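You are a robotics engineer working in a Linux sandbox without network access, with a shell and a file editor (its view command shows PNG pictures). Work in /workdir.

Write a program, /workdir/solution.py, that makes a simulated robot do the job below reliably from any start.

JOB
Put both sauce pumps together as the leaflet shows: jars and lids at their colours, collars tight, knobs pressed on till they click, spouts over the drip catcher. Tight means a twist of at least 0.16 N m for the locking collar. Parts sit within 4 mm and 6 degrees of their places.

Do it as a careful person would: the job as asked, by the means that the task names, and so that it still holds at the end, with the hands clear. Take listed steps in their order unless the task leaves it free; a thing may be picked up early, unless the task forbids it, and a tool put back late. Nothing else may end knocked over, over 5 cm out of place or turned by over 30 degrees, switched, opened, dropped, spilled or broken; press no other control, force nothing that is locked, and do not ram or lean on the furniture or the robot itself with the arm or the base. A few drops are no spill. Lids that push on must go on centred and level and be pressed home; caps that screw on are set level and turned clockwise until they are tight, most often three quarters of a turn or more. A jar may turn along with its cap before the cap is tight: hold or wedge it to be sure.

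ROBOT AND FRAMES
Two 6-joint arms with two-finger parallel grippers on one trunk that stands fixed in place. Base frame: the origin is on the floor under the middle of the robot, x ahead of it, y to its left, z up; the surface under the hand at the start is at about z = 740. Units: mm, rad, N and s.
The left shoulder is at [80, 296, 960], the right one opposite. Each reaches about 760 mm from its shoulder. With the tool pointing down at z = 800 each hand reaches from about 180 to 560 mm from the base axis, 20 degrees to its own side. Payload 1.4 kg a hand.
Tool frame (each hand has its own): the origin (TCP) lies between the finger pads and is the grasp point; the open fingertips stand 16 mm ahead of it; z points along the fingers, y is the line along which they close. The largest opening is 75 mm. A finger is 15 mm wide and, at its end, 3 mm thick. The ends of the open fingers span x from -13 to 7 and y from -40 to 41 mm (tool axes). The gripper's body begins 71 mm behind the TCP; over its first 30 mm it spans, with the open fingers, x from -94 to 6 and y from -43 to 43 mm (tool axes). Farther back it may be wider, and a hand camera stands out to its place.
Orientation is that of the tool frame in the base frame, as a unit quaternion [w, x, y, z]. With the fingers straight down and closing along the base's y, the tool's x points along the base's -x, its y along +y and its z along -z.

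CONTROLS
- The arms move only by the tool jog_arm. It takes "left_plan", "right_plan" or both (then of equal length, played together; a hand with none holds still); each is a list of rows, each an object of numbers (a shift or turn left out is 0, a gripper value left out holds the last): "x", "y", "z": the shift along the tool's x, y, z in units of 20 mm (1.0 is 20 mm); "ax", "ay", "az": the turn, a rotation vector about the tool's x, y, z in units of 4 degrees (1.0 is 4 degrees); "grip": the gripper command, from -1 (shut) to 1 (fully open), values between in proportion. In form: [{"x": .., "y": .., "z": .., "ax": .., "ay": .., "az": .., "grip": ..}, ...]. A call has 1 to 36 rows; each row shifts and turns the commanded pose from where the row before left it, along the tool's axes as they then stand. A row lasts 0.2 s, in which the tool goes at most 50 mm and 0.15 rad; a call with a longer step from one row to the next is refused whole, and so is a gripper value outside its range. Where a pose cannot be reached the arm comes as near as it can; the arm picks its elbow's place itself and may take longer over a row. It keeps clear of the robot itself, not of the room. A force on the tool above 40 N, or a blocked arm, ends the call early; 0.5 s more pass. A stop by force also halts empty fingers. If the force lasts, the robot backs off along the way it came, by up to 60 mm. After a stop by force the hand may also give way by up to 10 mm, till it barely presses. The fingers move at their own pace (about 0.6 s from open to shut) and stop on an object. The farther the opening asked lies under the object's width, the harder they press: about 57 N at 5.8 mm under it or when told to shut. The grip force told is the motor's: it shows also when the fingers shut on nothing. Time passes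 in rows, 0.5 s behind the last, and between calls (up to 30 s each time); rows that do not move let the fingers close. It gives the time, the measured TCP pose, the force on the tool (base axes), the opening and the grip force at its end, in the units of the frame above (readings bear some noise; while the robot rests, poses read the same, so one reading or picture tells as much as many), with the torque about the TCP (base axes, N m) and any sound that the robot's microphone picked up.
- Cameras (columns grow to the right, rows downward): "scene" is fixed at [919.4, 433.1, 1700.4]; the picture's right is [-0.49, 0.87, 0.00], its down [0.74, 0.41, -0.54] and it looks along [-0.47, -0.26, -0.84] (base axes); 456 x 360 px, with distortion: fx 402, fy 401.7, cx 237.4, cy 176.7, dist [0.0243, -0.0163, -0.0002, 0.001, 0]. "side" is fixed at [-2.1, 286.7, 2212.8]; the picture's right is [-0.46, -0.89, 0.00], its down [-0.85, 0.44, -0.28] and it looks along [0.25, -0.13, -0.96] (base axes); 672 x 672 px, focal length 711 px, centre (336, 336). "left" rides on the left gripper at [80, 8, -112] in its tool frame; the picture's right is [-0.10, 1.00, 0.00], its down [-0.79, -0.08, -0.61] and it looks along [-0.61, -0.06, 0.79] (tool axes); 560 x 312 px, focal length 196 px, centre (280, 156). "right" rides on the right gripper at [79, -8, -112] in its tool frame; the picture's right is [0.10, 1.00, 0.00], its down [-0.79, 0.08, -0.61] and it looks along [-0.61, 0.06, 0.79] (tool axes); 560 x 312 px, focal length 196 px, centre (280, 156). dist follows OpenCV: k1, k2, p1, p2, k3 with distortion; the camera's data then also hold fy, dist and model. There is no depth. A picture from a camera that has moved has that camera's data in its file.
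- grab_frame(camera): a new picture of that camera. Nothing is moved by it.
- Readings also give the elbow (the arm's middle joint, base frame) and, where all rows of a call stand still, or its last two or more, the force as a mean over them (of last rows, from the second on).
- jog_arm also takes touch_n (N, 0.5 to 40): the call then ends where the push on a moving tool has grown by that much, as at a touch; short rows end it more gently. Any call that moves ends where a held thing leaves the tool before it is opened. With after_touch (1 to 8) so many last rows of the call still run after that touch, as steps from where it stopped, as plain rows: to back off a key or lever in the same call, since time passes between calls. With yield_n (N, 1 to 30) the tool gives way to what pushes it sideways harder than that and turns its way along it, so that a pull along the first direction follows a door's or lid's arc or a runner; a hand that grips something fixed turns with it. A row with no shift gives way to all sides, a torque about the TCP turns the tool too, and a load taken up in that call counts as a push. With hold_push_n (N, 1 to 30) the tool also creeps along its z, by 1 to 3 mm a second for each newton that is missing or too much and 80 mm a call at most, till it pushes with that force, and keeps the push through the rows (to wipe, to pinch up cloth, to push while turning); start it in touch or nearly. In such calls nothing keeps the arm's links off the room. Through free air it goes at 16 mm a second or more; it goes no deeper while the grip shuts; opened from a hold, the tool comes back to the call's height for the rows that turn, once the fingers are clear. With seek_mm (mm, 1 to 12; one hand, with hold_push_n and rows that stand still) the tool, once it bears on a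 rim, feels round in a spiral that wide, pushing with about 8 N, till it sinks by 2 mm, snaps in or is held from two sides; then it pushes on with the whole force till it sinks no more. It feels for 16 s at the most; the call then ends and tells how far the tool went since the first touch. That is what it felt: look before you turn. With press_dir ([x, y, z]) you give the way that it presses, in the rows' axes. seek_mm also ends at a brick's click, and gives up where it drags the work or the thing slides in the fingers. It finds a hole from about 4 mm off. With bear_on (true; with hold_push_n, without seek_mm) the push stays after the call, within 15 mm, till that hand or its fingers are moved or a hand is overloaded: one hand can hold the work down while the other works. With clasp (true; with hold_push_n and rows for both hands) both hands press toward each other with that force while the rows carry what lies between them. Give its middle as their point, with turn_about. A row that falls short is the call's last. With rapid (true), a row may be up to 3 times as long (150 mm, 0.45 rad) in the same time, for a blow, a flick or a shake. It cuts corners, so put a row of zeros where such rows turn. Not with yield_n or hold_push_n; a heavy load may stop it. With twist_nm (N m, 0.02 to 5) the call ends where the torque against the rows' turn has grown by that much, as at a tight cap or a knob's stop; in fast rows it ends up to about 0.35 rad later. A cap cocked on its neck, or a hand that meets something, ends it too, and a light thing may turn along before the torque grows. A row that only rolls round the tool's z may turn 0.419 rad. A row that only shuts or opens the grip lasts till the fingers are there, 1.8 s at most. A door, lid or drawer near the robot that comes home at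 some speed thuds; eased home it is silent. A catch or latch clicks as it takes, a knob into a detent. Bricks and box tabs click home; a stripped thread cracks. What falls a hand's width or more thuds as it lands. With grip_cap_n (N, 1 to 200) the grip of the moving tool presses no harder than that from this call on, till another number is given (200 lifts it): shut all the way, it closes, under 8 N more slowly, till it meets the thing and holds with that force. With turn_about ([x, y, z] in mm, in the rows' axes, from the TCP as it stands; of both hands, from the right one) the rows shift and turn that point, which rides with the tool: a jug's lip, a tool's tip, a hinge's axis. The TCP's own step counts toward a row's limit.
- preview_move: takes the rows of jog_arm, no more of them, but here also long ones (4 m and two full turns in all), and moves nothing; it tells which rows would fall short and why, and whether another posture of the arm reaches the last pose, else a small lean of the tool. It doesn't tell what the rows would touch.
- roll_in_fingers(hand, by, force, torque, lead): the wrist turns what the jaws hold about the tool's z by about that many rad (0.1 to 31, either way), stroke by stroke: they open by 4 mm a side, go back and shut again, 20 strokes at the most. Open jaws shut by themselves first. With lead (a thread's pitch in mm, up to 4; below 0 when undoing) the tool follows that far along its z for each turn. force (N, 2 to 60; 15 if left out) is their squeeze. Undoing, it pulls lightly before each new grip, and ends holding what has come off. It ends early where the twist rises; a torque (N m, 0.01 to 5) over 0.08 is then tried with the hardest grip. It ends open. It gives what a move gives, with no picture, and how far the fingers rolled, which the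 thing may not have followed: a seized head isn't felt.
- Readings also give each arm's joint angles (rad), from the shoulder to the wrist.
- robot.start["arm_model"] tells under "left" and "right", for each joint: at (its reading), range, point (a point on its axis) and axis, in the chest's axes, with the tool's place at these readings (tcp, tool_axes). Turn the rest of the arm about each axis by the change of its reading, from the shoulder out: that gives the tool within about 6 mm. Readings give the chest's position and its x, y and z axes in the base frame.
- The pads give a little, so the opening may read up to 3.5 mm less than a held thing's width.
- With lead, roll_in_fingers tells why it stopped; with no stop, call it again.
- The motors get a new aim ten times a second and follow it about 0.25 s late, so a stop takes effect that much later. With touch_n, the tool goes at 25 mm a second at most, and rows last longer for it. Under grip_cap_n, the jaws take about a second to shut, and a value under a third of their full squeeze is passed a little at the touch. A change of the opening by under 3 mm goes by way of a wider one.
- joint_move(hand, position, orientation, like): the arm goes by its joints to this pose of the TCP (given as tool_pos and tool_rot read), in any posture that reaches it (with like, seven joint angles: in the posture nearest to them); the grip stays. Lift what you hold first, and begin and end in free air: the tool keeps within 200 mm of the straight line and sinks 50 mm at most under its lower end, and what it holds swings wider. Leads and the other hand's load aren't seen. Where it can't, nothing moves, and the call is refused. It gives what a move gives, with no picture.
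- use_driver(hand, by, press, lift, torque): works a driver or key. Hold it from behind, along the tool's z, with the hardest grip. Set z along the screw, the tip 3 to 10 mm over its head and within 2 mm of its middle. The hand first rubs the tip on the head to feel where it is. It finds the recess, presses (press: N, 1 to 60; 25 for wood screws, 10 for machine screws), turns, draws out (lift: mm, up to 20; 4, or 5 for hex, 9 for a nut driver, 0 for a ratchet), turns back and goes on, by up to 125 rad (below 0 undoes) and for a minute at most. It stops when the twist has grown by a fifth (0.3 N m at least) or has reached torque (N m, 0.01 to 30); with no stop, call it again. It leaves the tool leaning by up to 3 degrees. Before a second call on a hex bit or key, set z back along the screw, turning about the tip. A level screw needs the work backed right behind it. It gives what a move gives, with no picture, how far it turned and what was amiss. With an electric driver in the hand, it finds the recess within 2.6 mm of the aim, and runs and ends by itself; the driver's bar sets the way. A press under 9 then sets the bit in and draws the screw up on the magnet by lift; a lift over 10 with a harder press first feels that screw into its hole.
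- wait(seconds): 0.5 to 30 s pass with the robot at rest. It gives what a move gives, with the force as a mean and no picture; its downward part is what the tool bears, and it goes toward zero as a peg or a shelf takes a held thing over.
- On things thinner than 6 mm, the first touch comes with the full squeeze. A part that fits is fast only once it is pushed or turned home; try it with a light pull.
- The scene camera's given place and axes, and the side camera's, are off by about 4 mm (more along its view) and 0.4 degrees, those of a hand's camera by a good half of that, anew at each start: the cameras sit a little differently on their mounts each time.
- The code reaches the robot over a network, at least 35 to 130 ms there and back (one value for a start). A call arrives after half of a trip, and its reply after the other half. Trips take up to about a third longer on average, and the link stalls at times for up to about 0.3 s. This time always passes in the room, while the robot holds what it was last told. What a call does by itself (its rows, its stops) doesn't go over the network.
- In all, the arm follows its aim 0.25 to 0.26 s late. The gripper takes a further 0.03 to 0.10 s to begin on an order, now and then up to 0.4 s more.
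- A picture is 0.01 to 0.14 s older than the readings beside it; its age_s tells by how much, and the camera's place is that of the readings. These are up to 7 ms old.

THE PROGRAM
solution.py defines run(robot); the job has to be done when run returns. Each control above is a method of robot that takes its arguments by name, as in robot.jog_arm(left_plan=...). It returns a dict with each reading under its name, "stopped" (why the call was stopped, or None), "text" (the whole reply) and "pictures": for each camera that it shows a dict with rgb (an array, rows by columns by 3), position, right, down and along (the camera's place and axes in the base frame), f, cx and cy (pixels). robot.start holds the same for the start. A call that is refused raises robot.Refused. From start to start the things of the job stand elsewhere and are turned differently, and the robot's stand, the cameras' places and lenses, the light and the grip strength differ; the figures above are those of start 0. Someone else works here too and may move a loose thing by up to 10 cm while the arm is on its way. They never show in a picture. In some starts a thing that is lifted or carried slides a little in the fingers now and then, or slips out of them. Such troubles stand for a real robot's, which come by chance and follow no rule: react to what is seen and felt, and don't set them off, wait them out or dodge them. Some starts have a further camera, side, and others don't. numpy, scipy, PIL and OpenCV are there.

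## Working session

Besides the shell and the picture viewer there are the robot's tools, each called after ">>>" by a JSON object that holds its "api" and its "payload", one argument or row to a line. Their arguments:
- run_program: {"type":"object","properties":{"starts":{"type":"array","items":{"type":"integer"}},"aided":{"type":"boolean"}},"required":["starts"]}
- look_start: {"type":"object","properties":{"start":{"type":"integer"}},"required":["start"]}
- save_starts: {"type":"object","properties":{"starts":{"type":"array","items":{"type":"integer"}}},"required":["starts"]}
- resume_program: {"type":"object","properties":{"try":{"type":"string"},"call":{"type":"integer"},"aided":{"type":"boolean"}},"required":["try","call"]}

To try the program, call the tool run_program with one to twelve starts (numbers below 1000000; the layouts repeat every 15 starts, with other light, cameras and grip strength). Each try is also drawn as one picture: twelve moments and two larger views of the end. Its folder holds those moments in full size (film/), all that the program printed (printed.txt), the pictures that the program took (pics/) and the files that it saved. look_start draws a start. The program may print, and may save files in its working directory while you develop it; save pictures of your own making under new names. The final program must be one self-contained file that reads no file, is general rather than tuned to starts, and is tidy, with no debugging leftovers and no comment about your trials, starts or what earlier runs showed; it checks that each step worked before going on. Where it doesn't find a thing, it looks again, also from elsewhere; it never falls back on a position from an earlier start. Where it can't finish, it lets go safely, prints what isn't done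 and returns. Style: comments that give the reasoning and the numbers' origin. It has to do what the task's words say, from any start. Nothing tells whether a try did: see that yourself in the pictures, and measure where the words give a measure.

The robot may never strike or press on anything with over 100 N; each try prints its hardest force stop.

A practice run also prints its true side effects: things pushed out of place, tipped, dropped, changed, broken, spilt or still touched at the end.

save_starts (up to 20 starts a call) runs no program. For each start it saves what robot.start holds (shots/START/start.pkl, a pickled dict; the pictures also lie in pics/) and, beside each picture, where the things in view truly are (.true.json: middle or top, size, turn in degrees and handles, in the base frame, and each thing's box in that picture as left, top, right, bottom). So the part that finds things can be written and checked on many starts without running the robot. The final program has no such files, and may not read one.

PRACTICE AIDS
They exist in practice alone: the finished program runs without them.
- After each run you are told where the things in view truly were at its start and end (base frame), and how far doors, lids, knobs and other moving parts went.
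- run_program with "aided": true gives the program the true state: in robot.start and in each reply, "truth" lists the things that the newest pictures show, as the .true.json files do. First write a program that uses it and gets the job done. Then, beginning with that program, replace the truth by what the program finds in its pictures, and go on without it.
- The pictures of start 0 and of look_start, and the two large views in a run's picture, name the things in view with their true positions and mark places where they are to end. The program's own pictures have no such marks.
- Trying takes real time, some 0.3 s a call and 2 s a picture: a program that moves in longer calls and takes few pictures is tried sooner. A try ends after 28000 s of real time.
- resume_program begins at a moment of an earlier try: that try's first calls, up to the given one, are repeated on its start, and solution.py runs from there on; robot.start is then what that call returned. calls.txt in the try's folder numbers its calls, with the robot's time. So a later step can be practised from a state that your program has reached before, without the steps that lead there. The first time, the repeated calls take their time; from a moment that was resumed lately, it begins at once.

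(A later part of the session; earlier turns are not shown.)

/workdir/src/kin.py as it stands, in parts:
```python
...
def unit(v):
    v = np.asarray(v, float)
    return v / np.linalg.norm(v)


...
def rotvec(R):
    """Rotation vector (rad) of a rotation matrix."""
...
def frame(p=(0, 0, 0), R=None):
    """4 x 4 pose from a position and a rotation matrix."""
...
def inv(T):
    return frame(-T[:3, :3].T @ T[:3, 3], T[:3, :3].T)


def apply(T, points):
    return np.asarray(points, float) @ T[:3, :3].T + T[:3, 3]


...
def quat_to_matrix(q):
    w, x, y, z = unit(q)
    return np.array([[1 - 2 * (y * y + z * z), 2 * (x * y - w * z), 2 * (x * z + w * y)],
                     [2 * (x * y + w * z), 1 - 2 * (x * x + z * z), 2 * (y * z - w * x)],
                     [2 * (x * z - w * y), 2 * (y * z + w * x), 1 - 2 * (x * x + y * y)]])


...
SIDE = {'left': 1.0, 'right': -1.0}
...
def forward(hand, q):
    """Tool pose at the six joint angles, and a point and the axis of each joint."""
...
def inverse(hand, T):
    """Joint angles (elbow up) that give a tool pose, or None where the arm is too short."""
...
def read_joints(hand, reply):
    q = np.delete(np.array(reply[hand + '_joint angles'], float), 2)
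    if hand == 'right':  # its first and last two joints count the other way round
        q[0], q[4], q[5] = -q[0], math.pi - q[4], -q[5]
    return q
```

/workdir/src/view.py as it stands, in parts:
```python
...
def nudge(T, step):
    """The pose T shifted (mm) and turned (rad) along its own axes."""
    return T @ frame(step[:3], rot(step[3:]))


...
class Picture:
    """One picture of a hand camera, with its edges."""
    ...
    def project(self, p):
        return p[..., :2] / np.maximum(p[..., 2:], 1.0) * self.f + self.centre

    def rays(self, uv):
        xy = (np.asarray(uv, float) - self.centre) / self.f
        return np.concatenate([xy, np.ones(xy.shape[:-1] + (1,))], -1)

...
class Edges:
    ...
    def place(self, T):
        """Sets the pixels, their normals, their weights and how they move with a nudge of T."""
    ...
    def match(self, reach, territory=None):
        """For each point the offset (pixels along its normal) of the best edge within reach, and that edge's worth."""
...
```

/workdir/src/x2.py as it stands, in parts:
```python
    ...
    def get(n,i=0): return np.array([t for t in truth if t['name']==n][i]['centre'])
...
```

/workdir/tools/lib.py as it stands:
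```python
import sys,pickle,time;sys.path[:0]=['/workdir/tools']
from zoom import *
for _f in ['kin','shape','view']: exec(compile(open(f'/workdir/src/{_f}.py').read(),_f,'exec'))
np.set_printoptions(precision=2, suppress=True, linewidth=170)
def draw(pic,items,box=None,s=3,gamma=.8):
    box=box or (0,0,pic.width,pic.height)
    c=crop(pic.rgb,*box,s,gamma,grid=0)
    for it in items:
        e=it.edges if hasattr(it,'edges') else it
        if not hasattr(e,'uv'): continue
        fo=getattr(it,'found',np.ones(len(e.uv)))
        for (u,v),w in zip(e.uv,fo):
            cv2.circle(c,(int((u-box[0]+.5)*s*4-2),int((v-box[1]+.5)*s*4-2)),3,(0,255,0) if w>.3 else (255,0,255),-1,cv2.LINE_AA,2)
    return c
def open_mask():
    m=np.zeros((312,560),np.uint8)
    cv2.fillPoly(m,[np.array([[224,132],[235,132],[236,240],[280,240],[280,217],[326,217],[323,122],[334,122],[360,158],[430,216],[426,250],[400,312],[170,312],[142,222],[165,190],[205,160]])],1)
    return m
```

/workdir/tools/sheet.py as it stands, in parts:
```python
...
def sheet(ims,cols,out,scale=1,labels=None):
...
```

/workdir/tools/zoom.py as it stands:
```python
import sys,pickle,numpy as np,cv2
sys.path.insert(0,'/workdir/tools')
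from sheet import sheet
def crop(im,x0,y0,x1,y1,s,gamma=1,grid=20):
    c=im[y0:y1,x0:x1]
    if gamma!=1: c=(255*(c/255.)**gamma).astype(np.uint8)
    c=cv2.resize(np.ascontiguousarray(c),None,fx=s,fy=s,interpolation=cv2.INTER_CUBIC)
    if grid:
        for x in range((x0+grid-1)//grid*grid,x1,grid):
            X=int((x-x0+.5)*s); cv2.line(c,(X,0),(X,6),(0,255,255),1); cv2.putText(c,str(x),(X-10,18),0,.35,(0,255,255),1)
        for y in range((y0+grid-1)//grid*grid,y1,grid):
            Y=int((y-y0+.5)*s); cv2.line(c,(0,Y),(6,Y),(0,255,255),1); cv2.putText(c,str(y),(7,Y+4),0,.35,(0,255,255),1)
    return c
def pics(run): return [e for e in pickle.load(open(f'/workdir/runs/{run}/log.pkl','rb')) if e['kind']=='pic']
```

View /workdir/view/a.png

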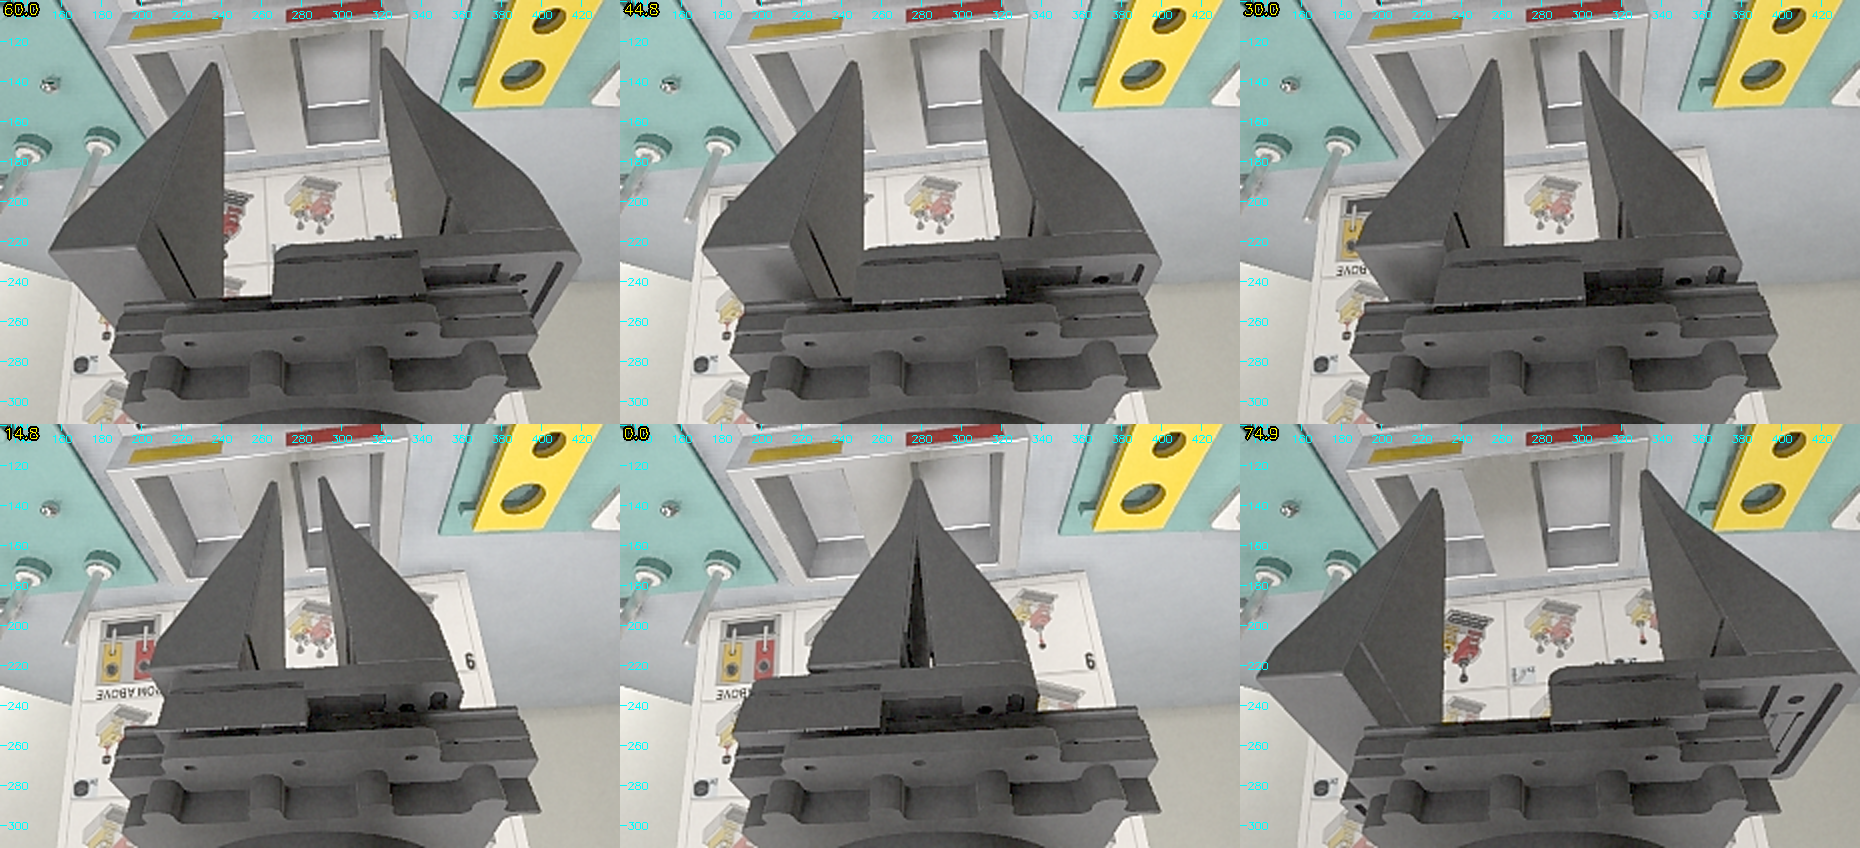

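View /workdir/view/b.png

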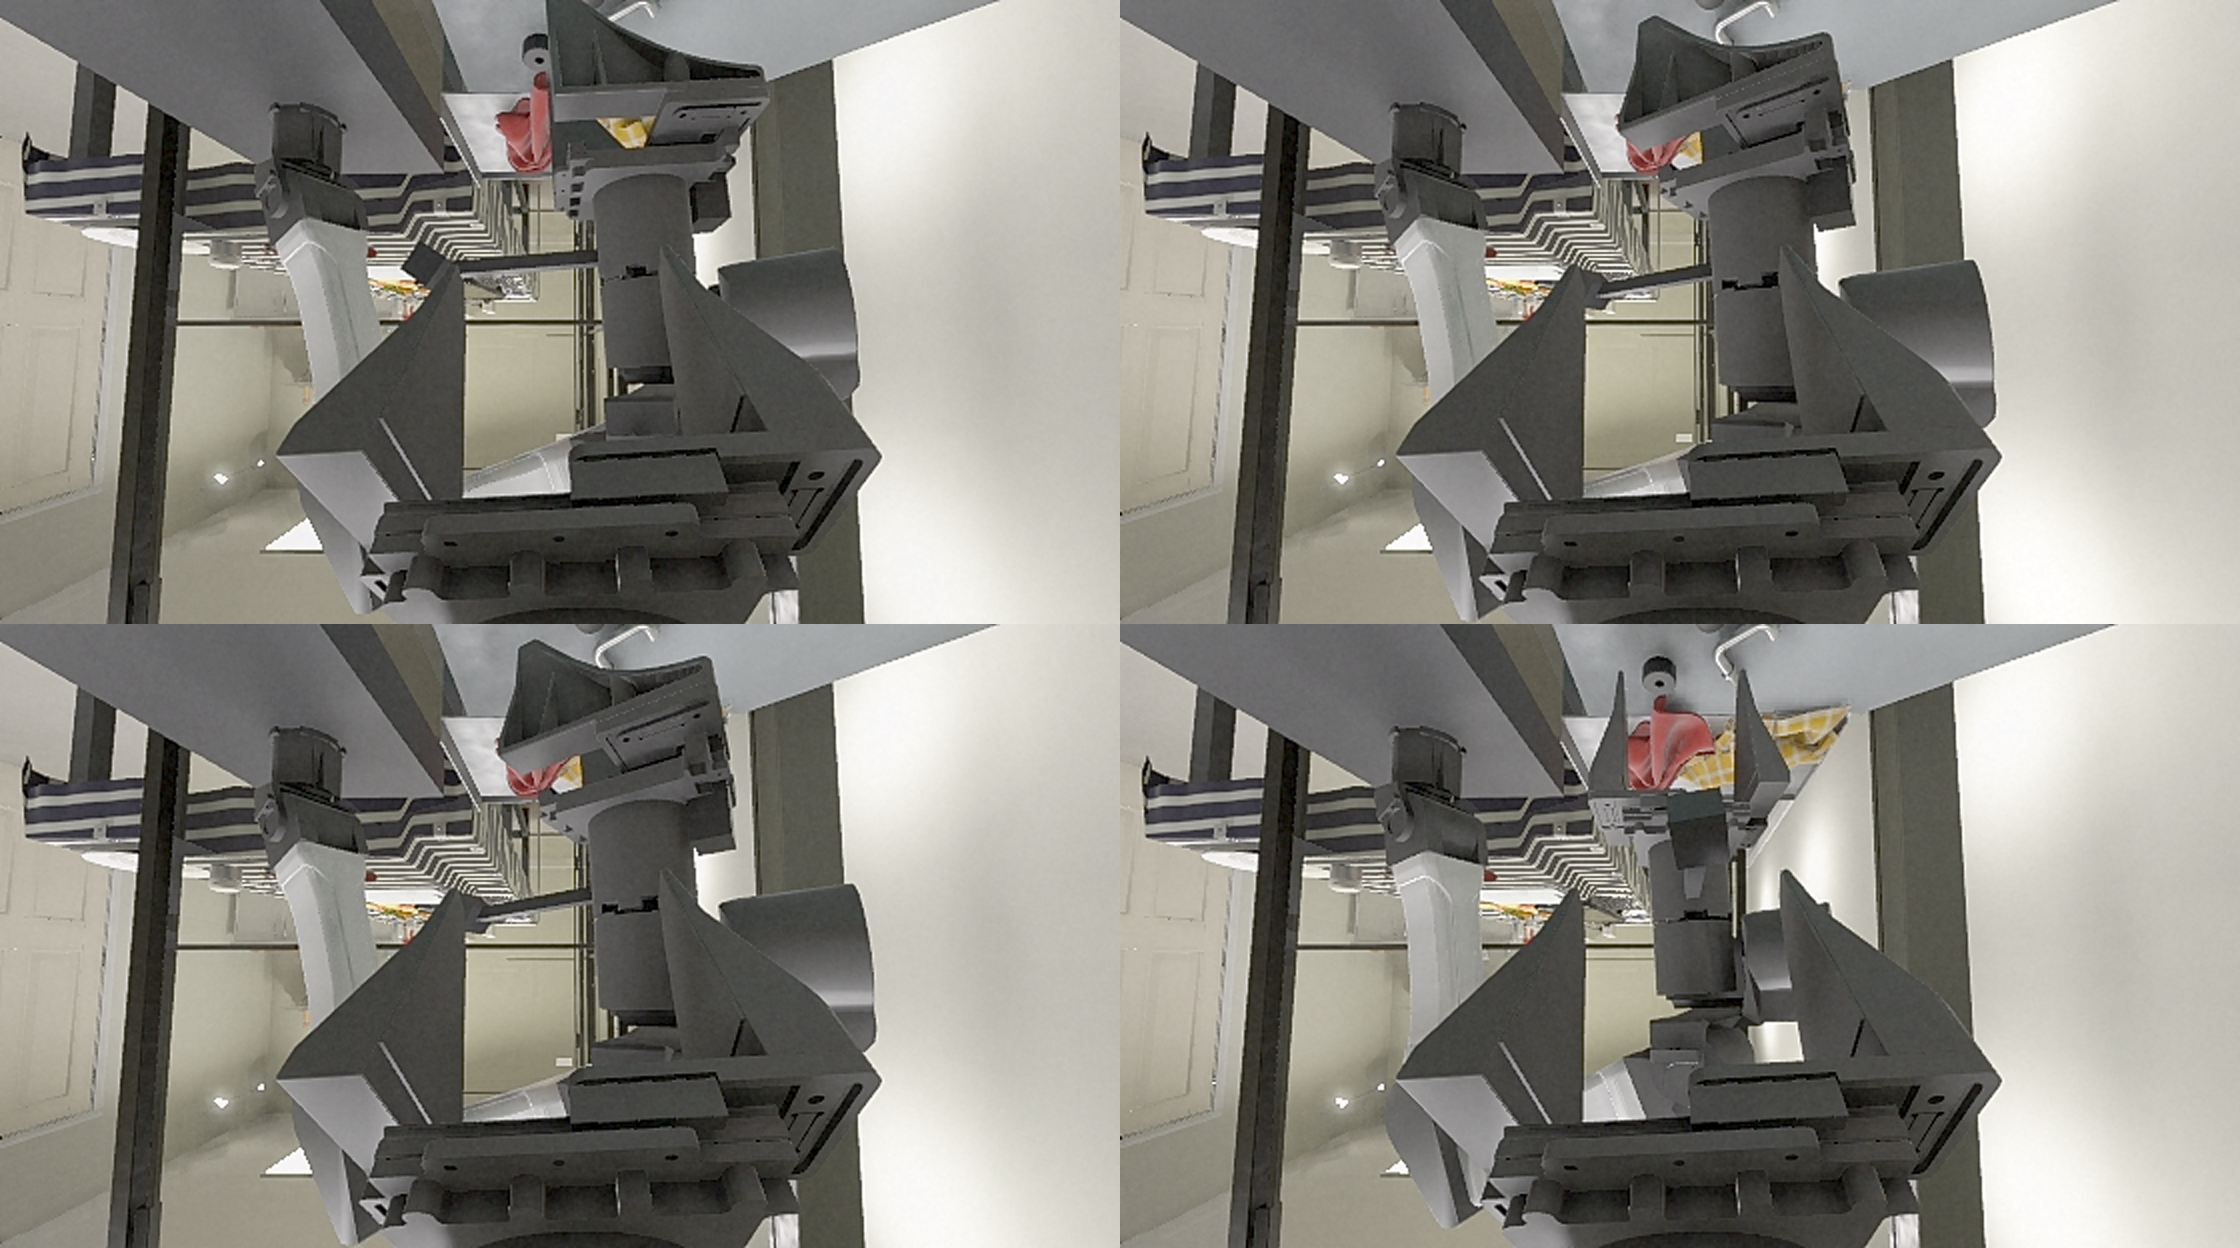

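```bash
cd /workdir/tools; export OMP_NUM_THREADS=1; cat > fing0.py <<'E'
from lib import *
out=[]
for run,h in [('004_start6','left'),('004_start6','right'),('004_start10','left'),('003_start0','right')]:
    L=[e for e in pics(run) if e['cam']==h and e['r'][h+'_grip_width']>74]
    st=np.array([e['pic']['rgb'] for e in L]); med=np.median(st,0).astype(np.uint8)
    e=L[0]; p=Picture(e['pic']); X=inv(frame(e['r'][h+'_tool_pos'],quat_to_matrix(e['r'][h+'_tool_rot'])))@p.read
    print(run,h,len(L),X[:3,3],rotvec(X[:3,:3]),p.f,p.centre)
    g=med.astype(float).mean(2)
    for side,(c0,c1) in ((-1,(220,262)),(1,(300,345))):
        pts=[]
        for row in range(136 if side<0 else 130,246 if side<0 else 212,8):
            d=np.diff(g[row,c0:c1])*-side; k=d.argmax(); k=min(max(k,1),len(d)-2); u=c0+k+.5+.5*(d[k-1]-d[k+1])/(d[k-1]-2*d[k]+d[k+1])
            r=X[:3,:3]@p.rays([u,row]); t=(side*37.5-X[1,3])/r[1]; q=X[:3,3]+t*r; pts.append((round(q[0]),round(q[2])))
        print(side,pts)
    out.append(crop(med,130,105,440,312,3,.6))
sheet(out,2,'/workdir/view/a.png')
E
python3 fing0.py
```

```text
004_start6 left 62 [  80.87    7.12 -112.32] [-0.5  -0.55  1.6 ] 195.9 [279.5 155.5]
-1 [(8, 11), (1, 10), (-4, 6), (-8, 2), (-12, -3), (-16, -8), (-19, -12), (-22, -18), (-25, -22), (-28, -27), (-31, -31), (-35, -35), (-37, -39), (-41, -43)]
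1 [(1, 19), (-5, 17), (-9, 12), (-14, 7), (-18, 2), (-21, -3), (-25, -8), (-27, -14), (-30, -19), (-33, -23), (-35, -28)]
004_start6 right 31 [  79.79   -6.68 -112.06] [-0.53 -0.48  1.42] 195.9 [279.5 155.5]
-1 [(-3, 15), (-7, 10), (-11, 5), (-15, 1), (-19, -4), (-22, -9), (-24, -15), (-31, -16), (-42, -15), (-79, 6), (-138, 38), (-687, 381), (-154, 26), (-191, 35)]
1 [(-43, 104), (-1, 20), (-9, 20), (-13, 14), (-17, 9), (-21, 5), (-25, -1), (-28, -6), (-32, -11), (-36, -16), (-39, -21)]
004_start10 left 62 [  78.5     8.88 -112.74] [-0.49 -0.55  1.6 ] 195.9 [279.5 155.5]
-1 [(0, 19), (-8, 20), (-13, 16), (-17, 10), (-22, 6), (-25, 0), (-29, -5), (-33, -10), (-36, -15), (-40, -19), (-43, -24), (-47, -29), (-49, -34), (-52, -38)]
1 [(5, 8), (-2, 9), (-6, 4), (-10, -1), (-14, -5), (-16, -11), (-19, -16), (-22, -21), (-24, -26), (-27, -30), (-29, -34)]
003_start0 right 9 [  80.54   -7.65 -112.2 ] [-0.53 -0.48  1.41] 195.9 [279.5 155.5]
-1 [(1, 9), (-4, 6), (-8, 1), (-12, -3), (-14, -9), (-17, -14), (-20, -18), (-28, -19), (-771, 581), (-85, 10), (-217, 93), (-66, -19), (-503, 233), (-214, 48)]
1 [(-35, 91), (2, 16), (-5, 15), (-10, 11), (-14, 7), (-18, 1), (-22, -4), (-25, -9), (-29, -14), (-31, -19), (-35, -24)]
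```

View /workdir/view/a.png

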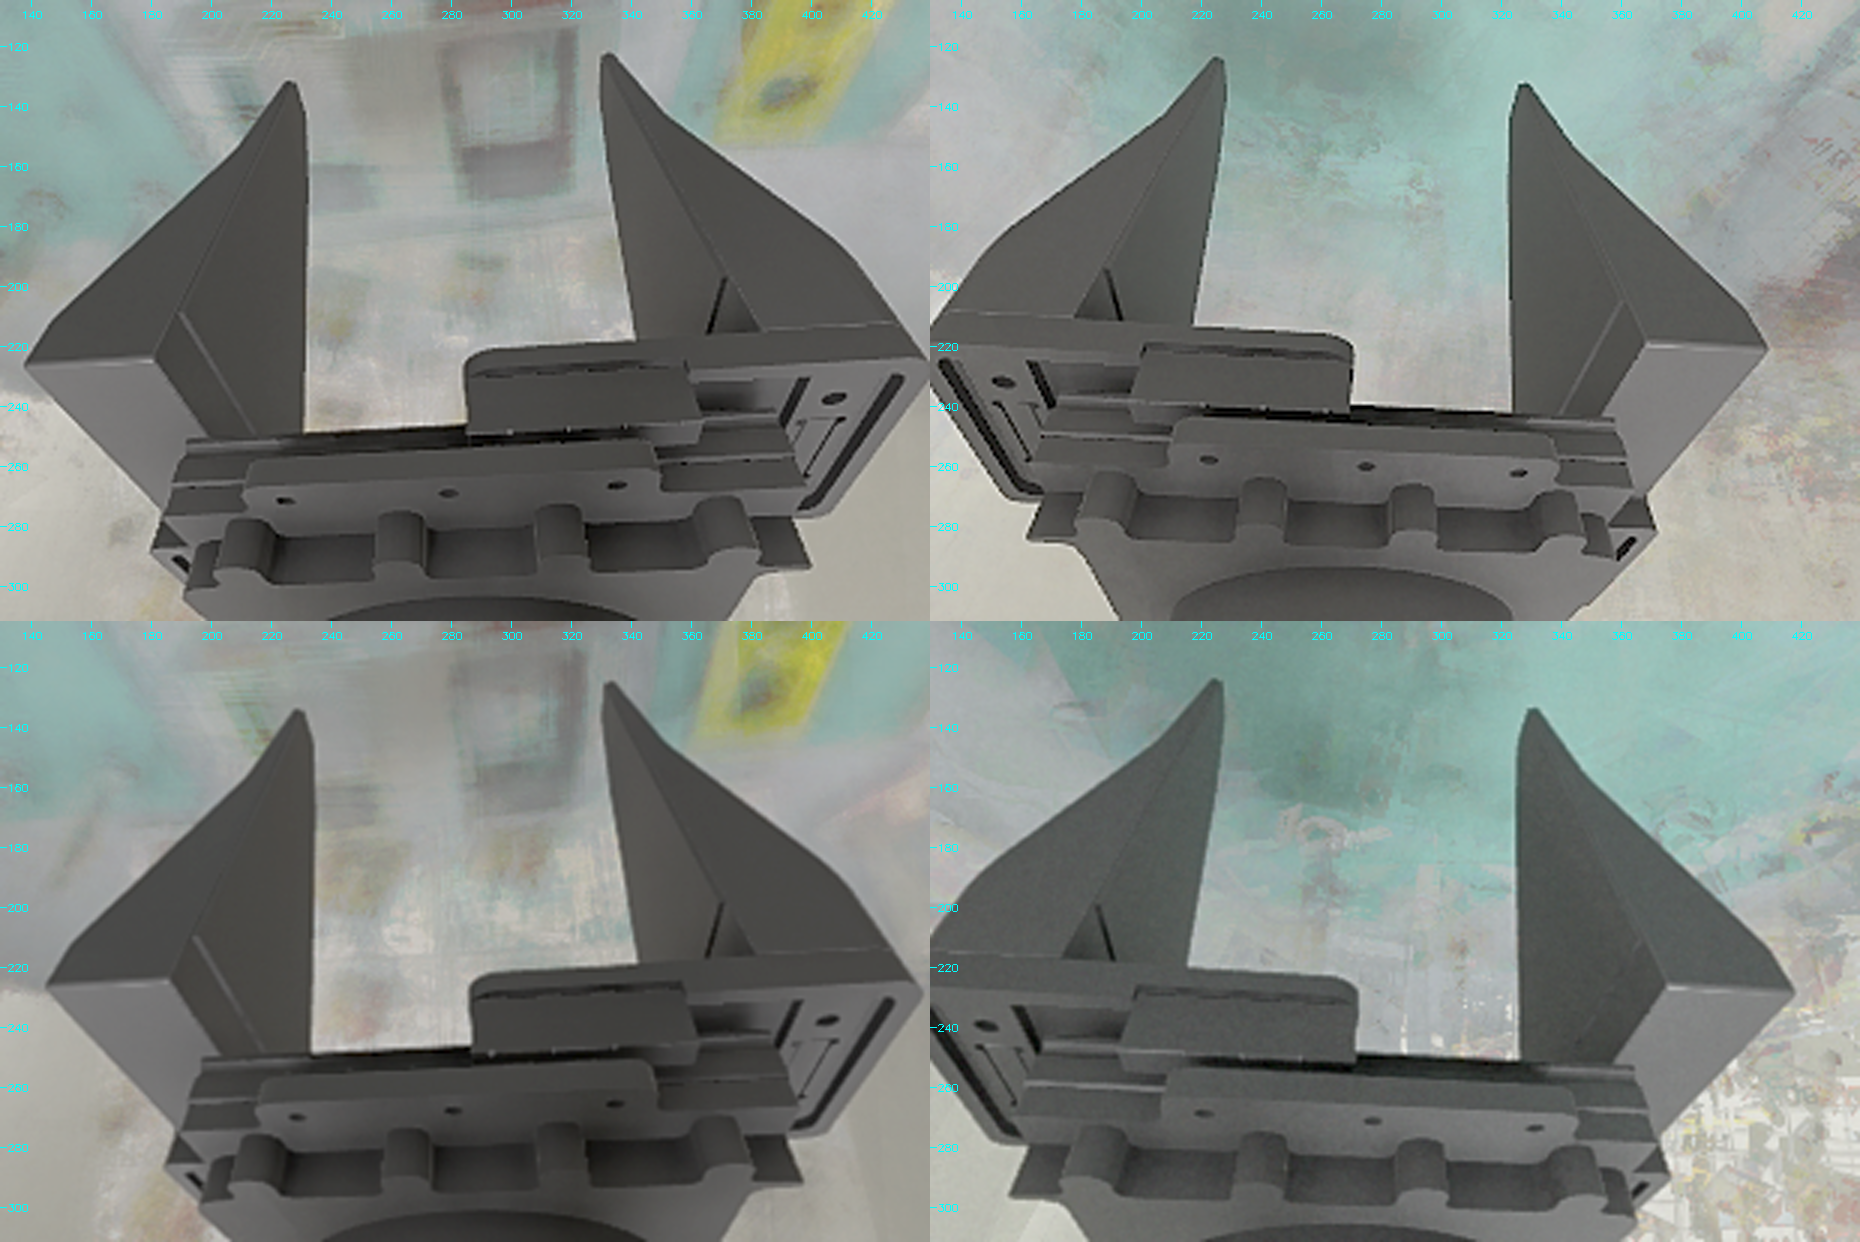

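```bash
cd /workdir/tools; export OMP_NUM_THREADS=1; cat > fing1.py <<'E'
from lib import *
from scipy.optimize import least_squares
ZO=np.array([14.,8,-4,-20,-36,-48,-57]); T0=np.array([2.5,3.6,6,11,16.5,20.5,22.5])
ZI=np.array([13.,6,-4,-16,-28,-40]); X0=np.array([-2.5,-9.5,-18,-25,-32,-39])
def curves(x,w):
    t,xi,xn,tip,yin=x[:7],x[7:13],x[13],x[14],x[15]
    P=[];D=[]
    for s in(-1,1):
        for poly in (np.c_[np.full(7,xn),s*(w/2+yin+t),ZO],np.c_[xi,np.full(6,s*(w/2+yin)),ZI]):
            for a,b in zip(poly,poly[1:]):
                for f in(.125,.375,.625,.875): P.append(a+f*(b-a)); D.append(unit(b-a))
        for y in (.7,1.0,1.3): P.append([tip,s*(w/2+yin+y),16]); D.append([0,1,0])
    return np.array(P),np.array(D)
inst=[]
for run in ['004_start6','004_start7','004_start10','003_start0']:
    for h in SIDE:
        A=[e for e in pics(run) if e['cam']==h]
        if not A: continue
        e=A[0]; X=inv(frame(e['r'][h+'_tool_pos'],quat_to_matrix(e['r'][h+'_tool_rot'])))@Picture(e['pic']).read
        op=[e for e in A if e['r'][h+'_grip_width']>74.5]
        ps=[(Picture(dict(e['pic'],rgb=np.median([e['pic']['rgb'] for e in op],0).astype(np.uint8))),75.)]+[(Picture(e['pic']),e['r'][h+'_grip_width']) for e in A if e['tag']=='grip' and 20<e['r'][h+'_grip_width']<70]
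        inst.append((run,h,X,ps))
import glob
for s in range(15):
    d=pickle.load(open(f'/workdir/shots/{s}/start.pkl','rb'))
    for h in SIDE:
        p=Picture(d['pictures'][h]); inst.append((s,h,inv(frame(d[h+'_tool_pos'],quat_to_matrix(d[h+'_tool_rot'])))@p.read,[(p,d[h+'_grip_width'])]))
x=np.r_[T0,X0,6.5,6,0]; C=np.zeros((len(inst),6))
class E0(Edges):
    def __init__(s,pic,p,t,T): s.picture,s.p,s.t=pic,p,t; s.place(T)
for it,reach in enumerate([7,7,5,4,3,2,2,1.5,1.5,1.5]):
    n=16+6*len(inst); H=np.zeros((n,n)); g=np.zeros(n); sc=[]
    for k,(run,h,X,ps) in enumerate(inst):
        for pic,w in ps:
            P,D=curves(x,w); e=E0(pic,P,D,nudge(inv(X),C[k])); off,worth=e.match(reach); A=np.einsum('ni,nij->nj',e.normal,e.J)
            B=np.array([(A[:,:3]*(curves(x+np.eye(16)[j]*.01,w)[0]-P)).sum(1)/.01 for j in range(16)]).T
            wt=worth/(1+(off/(.4*reach))**2)**2; J=np.c_[B,A]; ids=list(range(16))+list(range(16+6*k,22+6*k))
            H[np.ix_(ids,ids)]+=(J.T*wt)@J; g[ids]+=(J.T*wt)@off; sc.append(np.mean(worth*np.exp(-.5*(off/.8)**2)))
        # prior on the mount, about the camera
        Ad=np.eye(6); c=X[:3,3]; Ad[:3,3:]=-np.array([[0,-c[2],c[1]],[c[2],0,-c[0]],[-c[1],c[0],0]])
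        W=Ad.T@np.diag(1/np.array([2,2,2,.004,.004,.004])**2)@Ad*.3; a=16+6*k; H[a:a+6,a:a+6]+=W; g[a:a+6]-=W@C[k]
    H[:16,:16]+=np.eye(16)*(1e4 if it<3 else .05)
    d=np.linalg.solve(H,g); x+=d[:16]; C+=d[16:].reshape(-1,6)
    print(reach,round(np.mean(sc),2),round(min(sc),2),x)
M=np.array([gap(X,inv(nudge(inv(X),c)))*[1,1,1,57,57,57] for (r,h,X,p),c in zip(inst,C)])
print('mount error mean',M.mean(0),'sd',M.std(0))
for (r,h,X,p),m in list(zip(inst,M))[:8]: print(r,h,m)
out=[]
for k in (0,1,2,9):
    run,h,X,ps=inst[k]; pic,w=ps[-1 if k==2 else 0]; out.append(draw(pic,[E0(pic,*curves(x,w),nudge(inv(X),C[k]))],(130,105,440,260),3,.6))
sheet(out,2,'/workdir/view/a.png')
E
python3 fing1.py
```

```text
7 0.2 0.0 [  2.5    3.61   5.99  10.98  16.5   20.52  22.51  -2.5   -9.5  -18.   -25.   -32.   -39.     6.51   6.    -0.  ]
7 0.53 0.13 [  2.51   3.62   5.98  10.96  16.5   20.54  22.53  -2.5   -9.5  -18.   -25.   -32.01 -39.     6.52   5.99  -0.01]
5 0.62 0.43 [  2.51   3.62   5.97  10.93  16.49  20.57  22.54  -2.5   -9.5  -18.   -25.   -32.01 -39.     6.53   5.99  -0.01]
4 0.63 0.53 [  2.07   3.31   5.27   9.82  16.72  21.55  23.82  -8.16 -14.86 -22.01 -29.02 -36.23 -44.42   6.63   5.85   0.59]
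3 0.78 0.66 [  2.01   3.21   5.03   9.76  16.81  21.79  23.71  -9.4  -15.89 -22.96 -30.32 -37.62 -46.94   6.35   5.55   0.72]
2 0.79 0.68 [  2.05   3.22   5.07   9.87  16.92  21.88  23.69  -9.92 -16.34 -23.43 -30.69 -38.25 -47.57   6.22   5.57   0.75]
2 0.79 0.68 [  2.1    3.27   5.12   9.98  17.02  21.98  23.69 -10.22 -16.69 -23.67 -30.95 -38.65 -47.88   6.15   5.66   0.78]
1.5 0.79 0.68 [  2.15   3.3    5.18  10.09  17.09  22.04  23.63 -10.35 -16.83 -23.77 -31.04 -38.84 -47.96   6.1    5.69   0.78]
1.5 0.79 0.68 [  2.19   3.34   5.23  10.18  17.16  22.11  23.54 -10.42 -16.92 -23.83 -31.09 -38.94 -47.98   6.06   5.74   0.78]
1.5 0.79 0.67 [  2.23   3.38   5.27  10.26  17.24  22.19  23.45 -10.53 -17.02 -23.88 -31.17 -39.05 -48.02   6.03   5.8    0.78]
mount error mean [-0.07 -0.38  0.44  0.03 -0.   -0.01] sd [1.47 1.5  2.67 0.11 0.08 0.12]
004_start6 left [ 0.88  1.4   3.27 -0.17  0.2   0.14]
004_start6 right [ 0.78  1.64 -2.88  0.14  0.05 -0.  ]
004_start7 left [ 0.85  2.64  0.97 -0.18  0.12 -0.09]
004_start7 right [-3.73  0.   -2.84  0.34  0.    0.09]
004_start10 left [-1.49 -1.84 -0.47 -0.2  -0.11  0.21]
004_start10 right [ 0.69  0.44 -2.76  0.15  0.06  0.06]
003_start0 left [ 0.78 -2.8  -5.24 -0.03 -0.03 -0.02]
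003_start0 right [ 0.65  0.57  2.79  0.03  0.05 -0.15]
```

View /workdir/view/a.png

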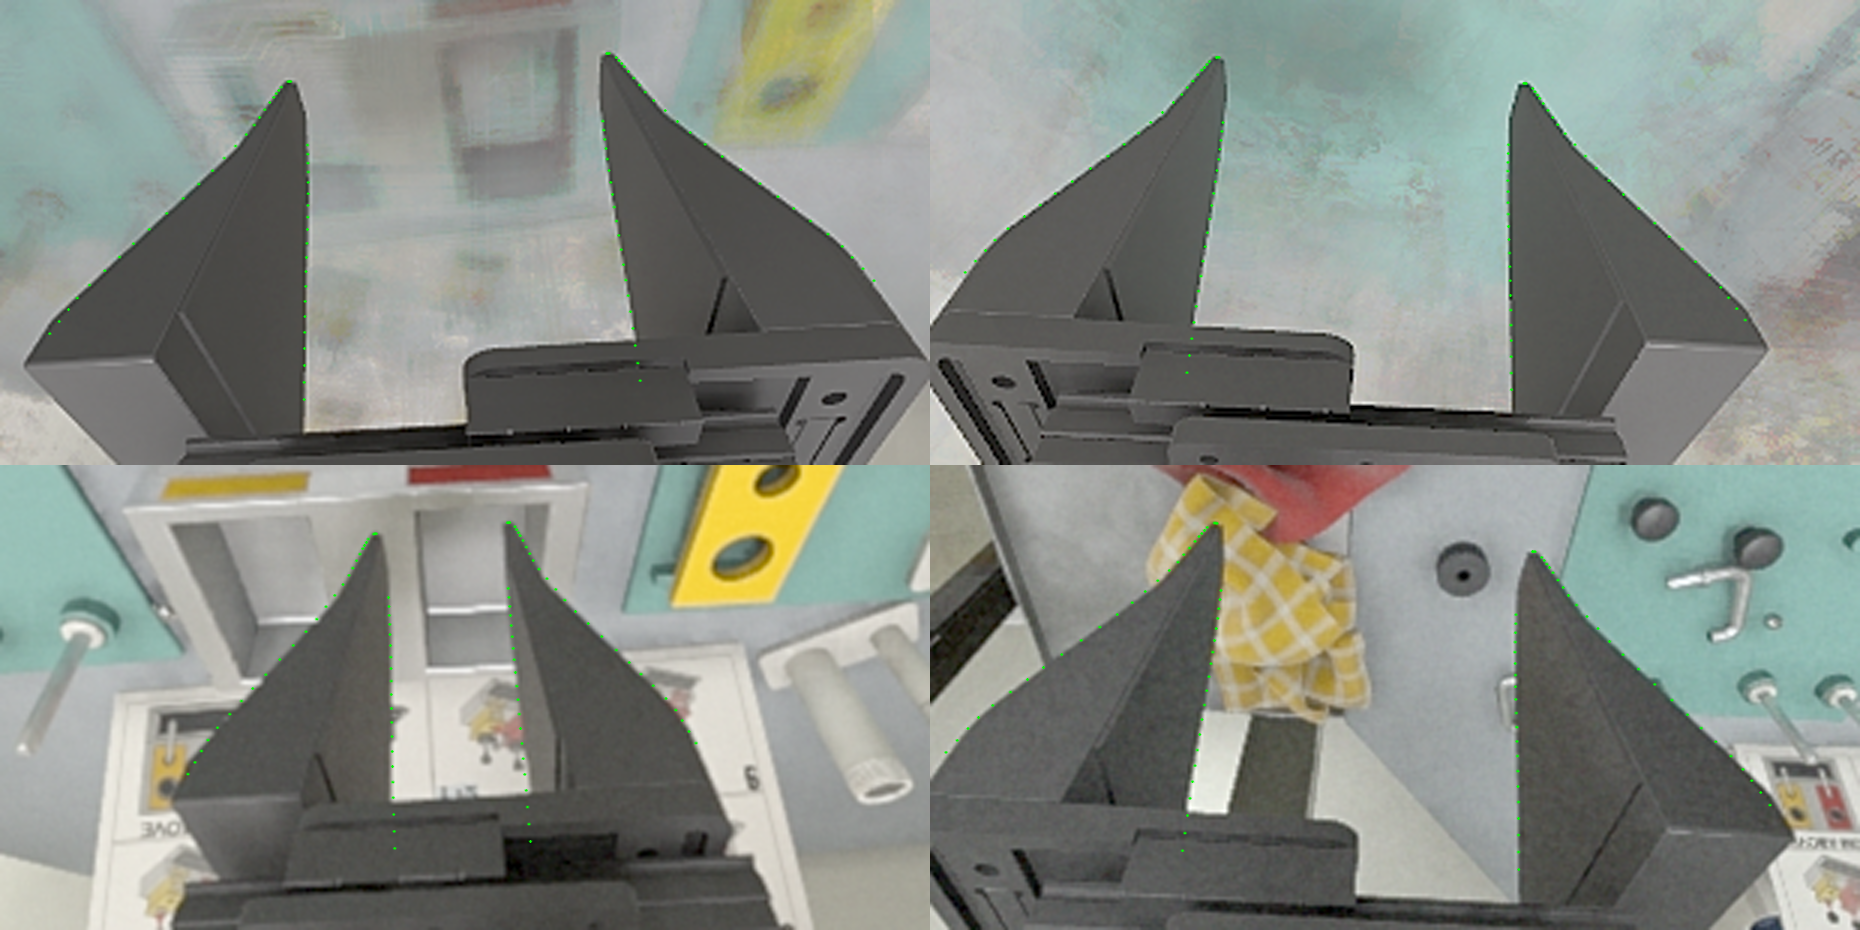

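```bash
cd /workdir/tools; export OMP_NUM_THREADS=1
cat > stiff.py <<'E'
from lib import *
rows={j:[] for j in range(6)}
for run in ['004_start6','004_start7','004_start10']:
    log=pickle.load(open(f'/workdir/runs/{run}/log.pkl','rb')); prev={}
    for e in log:
        h=e['hand']
        if e['kind']=='pic': continue
        q=read_joints(h,e['r']); qc=inverse(h,e['cmd'])
        Tm=frame(e['r'][h+'_tool_pos'],quat_to_matrix(e['r'][h+'_tool_rot'])); q2=inverse(h,Tm)
        if qc is None or q2 is None or np.abs(qc-q2).max()>.15: continue
        T,P,A=forward(h,q); F=np.array(e['r'][h+'_contact_force']); M=np.array(e['r'][h+'_torque'])
        tau=np.array([A[j]@(np.cross((T[:3,3]-P[j])/1000,F)+M) for j in range(6)])
        for j in range(6): rows[j].append((qc[j]-q2[j],tau[j],q2[j]-q[j],np.sign(q[j]-prev.get(h,q)[j])*(abs(q[j]-prev.get(h,q)[j])>.05),h=='left',int(run[9:])))
        prev[h]=q
for j in range(6):
    a=np.array(rows[j]); k=np.polyfit(a[:,0],a[:,1],1); print(j,len(a),'K',k,'res',np.std(a[:,1]-np.polyval(k,a[:,0])).round(3),'ik-q mrad',(a[:,2].mean()*1e3).round(2),(a[:,2].std()*1e3).round(2))
    for run in (6,7,10):
        print('    ',run,[(f"{np.median(a[m,0])*1e3:.1f}±{1.48*np.median(np.abs(a[m,0]-np.median(a[m,0])))*1e3:.1f}") for l in (1,0) for s in(-1,1) for m in [(a[:,3]==s)&(a[:,4]==l)&(a[:,5]==run)] if m.any()])
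e=log[-1]; print({k:v for k,v in e['r'].items() if k!='truth'})
E
python3 stiff.py
cat > fing2.py <<'E'
from lib import *
out=[]
for run in ['004_start6','004_start10']:
  o=[e for e in pics(run) if e['tag']=='other']
  for e in (o[0],o[4]):
    p=Picture(e['pic']); T=inv(p.read)@frame(e['r']['right_tool_pos'],quat_to_matrix(e['r']['right_tool_rot'])); w=e['r']['right_grip_width']
    c=crop(p.rgb,150,0,450,220,3,.55,0); 
    def poly(P,col):
        uv=p.project(apply(T,P)); cv2.polylines(c,[np.int32((uv-[150,0]+.5)*3)],False,col,1,cv2.LINE_AA)
    for s in(-1,1):
        poly([(6,s*w/2,-70),(6,s*w/2,16),(-9,s*w/2,16),(-17,s*w/2,6),(-24,s*w/2,-4),(-31,s*w/2,-16),(-39,s*w/2,-28),(-48,s*w/2,-40),(-66,s*w/2,-52),(-90,s*w/2,-58),(-90,s*w/2,-70)],(255,0,0) if s>0 else (0,0,255))
    poly([(6,43,-71),(-94,43,-71),(-94,43,-101),(6,43,-101),(6,43,-71)],(0,255,0))
    poly([(-44,0,-101),(-44,0,-166),(-44,0,-240)],(255,255,0)); poly([(79,-8,-112),(79+12,-8,-112-16)],(255,0,255))
    out.append(c)
sheet(out,2,'/workdir/view/a.png')
E
python3 fing2.py
```

```text
0 324 K [-24.98  -0.  ] res 0.271 ik-q mrad 0.03 0.74
     6 ['-5.5±1.7', '5.7±2.1', '-3.2±2.4', '3.3±2.3']
     7 ['-3.6±2.1', '3.5±1.6', '-3.2±1.3', '1.5±2.2']
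     10 ['-4.9±1.1', '5.1±1.2', '-2.9±2.5', '3.9±2.1']
1 324 K [-10.12   0.07] res 0.754 ik-q mrad 0.02 1.03
     6 ['-16.0±3.2', '9.7±2.0', '0.5±20.1', '12.8±2.9']
     7 ['-14.2±4.8', '11.3±3.7', '-9.3±3.4', '15.9±4.0']
     10 ['-13.6±5.1', '15.3±5.1', '-5.9±12.9', '14.4±2.9']
2 324 K [-25.53  -0.06] res 0.981 ik-q mrad -0.03 1.56
     6 ['-7.3±4.6', '10.6±4.3', '-6.1±12.7', '7.1±5.9']
     7 ['-10.2±6.7', '4.5±5.7', '-14.1±7.7', '5.8±3.8']
     10 ['-17.5±9.9', '5.8±5.8', '-9.8±6.0', '3.1±4.7']
3 324 K [10.47 -0.02] res 0.731 ik-q mrad -0.03 1.32
     6 ['-7.9±3.9', '6.3±2.3', '-4.4±6.4', '7.5±7.3']
     7 ['-4.6±5.5', '8.1±4.4', '-5.4±3.4', '6.4±4.1']
     10 ['-6.8±4.7', '10.1±6.3', '-2.7±6.2', '7.4±5.9']
4 324 K [-2.24  0.  ] res 0.111 ik-q mrad 0.02 1.04
     6 ['-5.4±3.3', '7.5±1.5', '-8.1±2.3', '7.3±3.4']
     7 ['-7.4±2.3', '6.7±1.9', '-6.9±0.8', '4.1±3.6']
     10 ['-9.8±2.0', '6.8±2.8', '-4.0±3.3', '9.5±2.2']
5 324 K [-3.78  0.01] res 0.096 ik-q mrad 0.06 1.05
     6 ['-4.5±2.4', '4.6±2.8', '-3.6±4.5', '6.1±3.8']
     7 ['-4.9±4.3', '7.6±3.7', '-6.7±2.1', '7.0±2.2']
     10 ['-7.9±2.2', '4.5±3.5', '-4.6±4.0', '7.9±4.2']
{'stopped': None, 'time_s': 339.0, 'left_tool_pos': [418.5, 92.1, 885.3], 'left_tool_rot': [-0.003, -0.003, 1.0, 0.01], 'left_contact_force': [-1.6, 1.3, -1.9], 'left_torque': [0.01, -0.08, -0.03], 'left_grip_width': 74.9, 'left_grip_force': 0.0, 'left_joint angles': [0.482, 0.78, 0.0, 1.121, 1.257, 1.587, 0.487], 'left_elbow': [242.0, 205.0, 1148.0], 'right_tool_pos': [265.2, -398.7, 929.1], 'right_tool_rot': [0.0, 0.029, 1.0, -0.002], 'right_contact_force': [-1.6, 1.0, -0.9], 'right_torque': [0.02, 0.01, -0.02], 'right_grip_width': 75.0, 'right_grip_force': 0.0, 'right_joint angles': [-0.384, 0.01, 0.0, 2.019, 1.112, 1.573, -0.326], 'right_elbow':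 [81.1, -308.2, 1224.1], "left joints allow a turn about the tool's z of": [2.618, -1.571], 'chest position': [0.2, -0.0, 959.7], 'chest axes': [[1.0, 0.0, 0.0], [0.0, 1.0, 0.0], [0.0, 0.0, 1.0]]}
```

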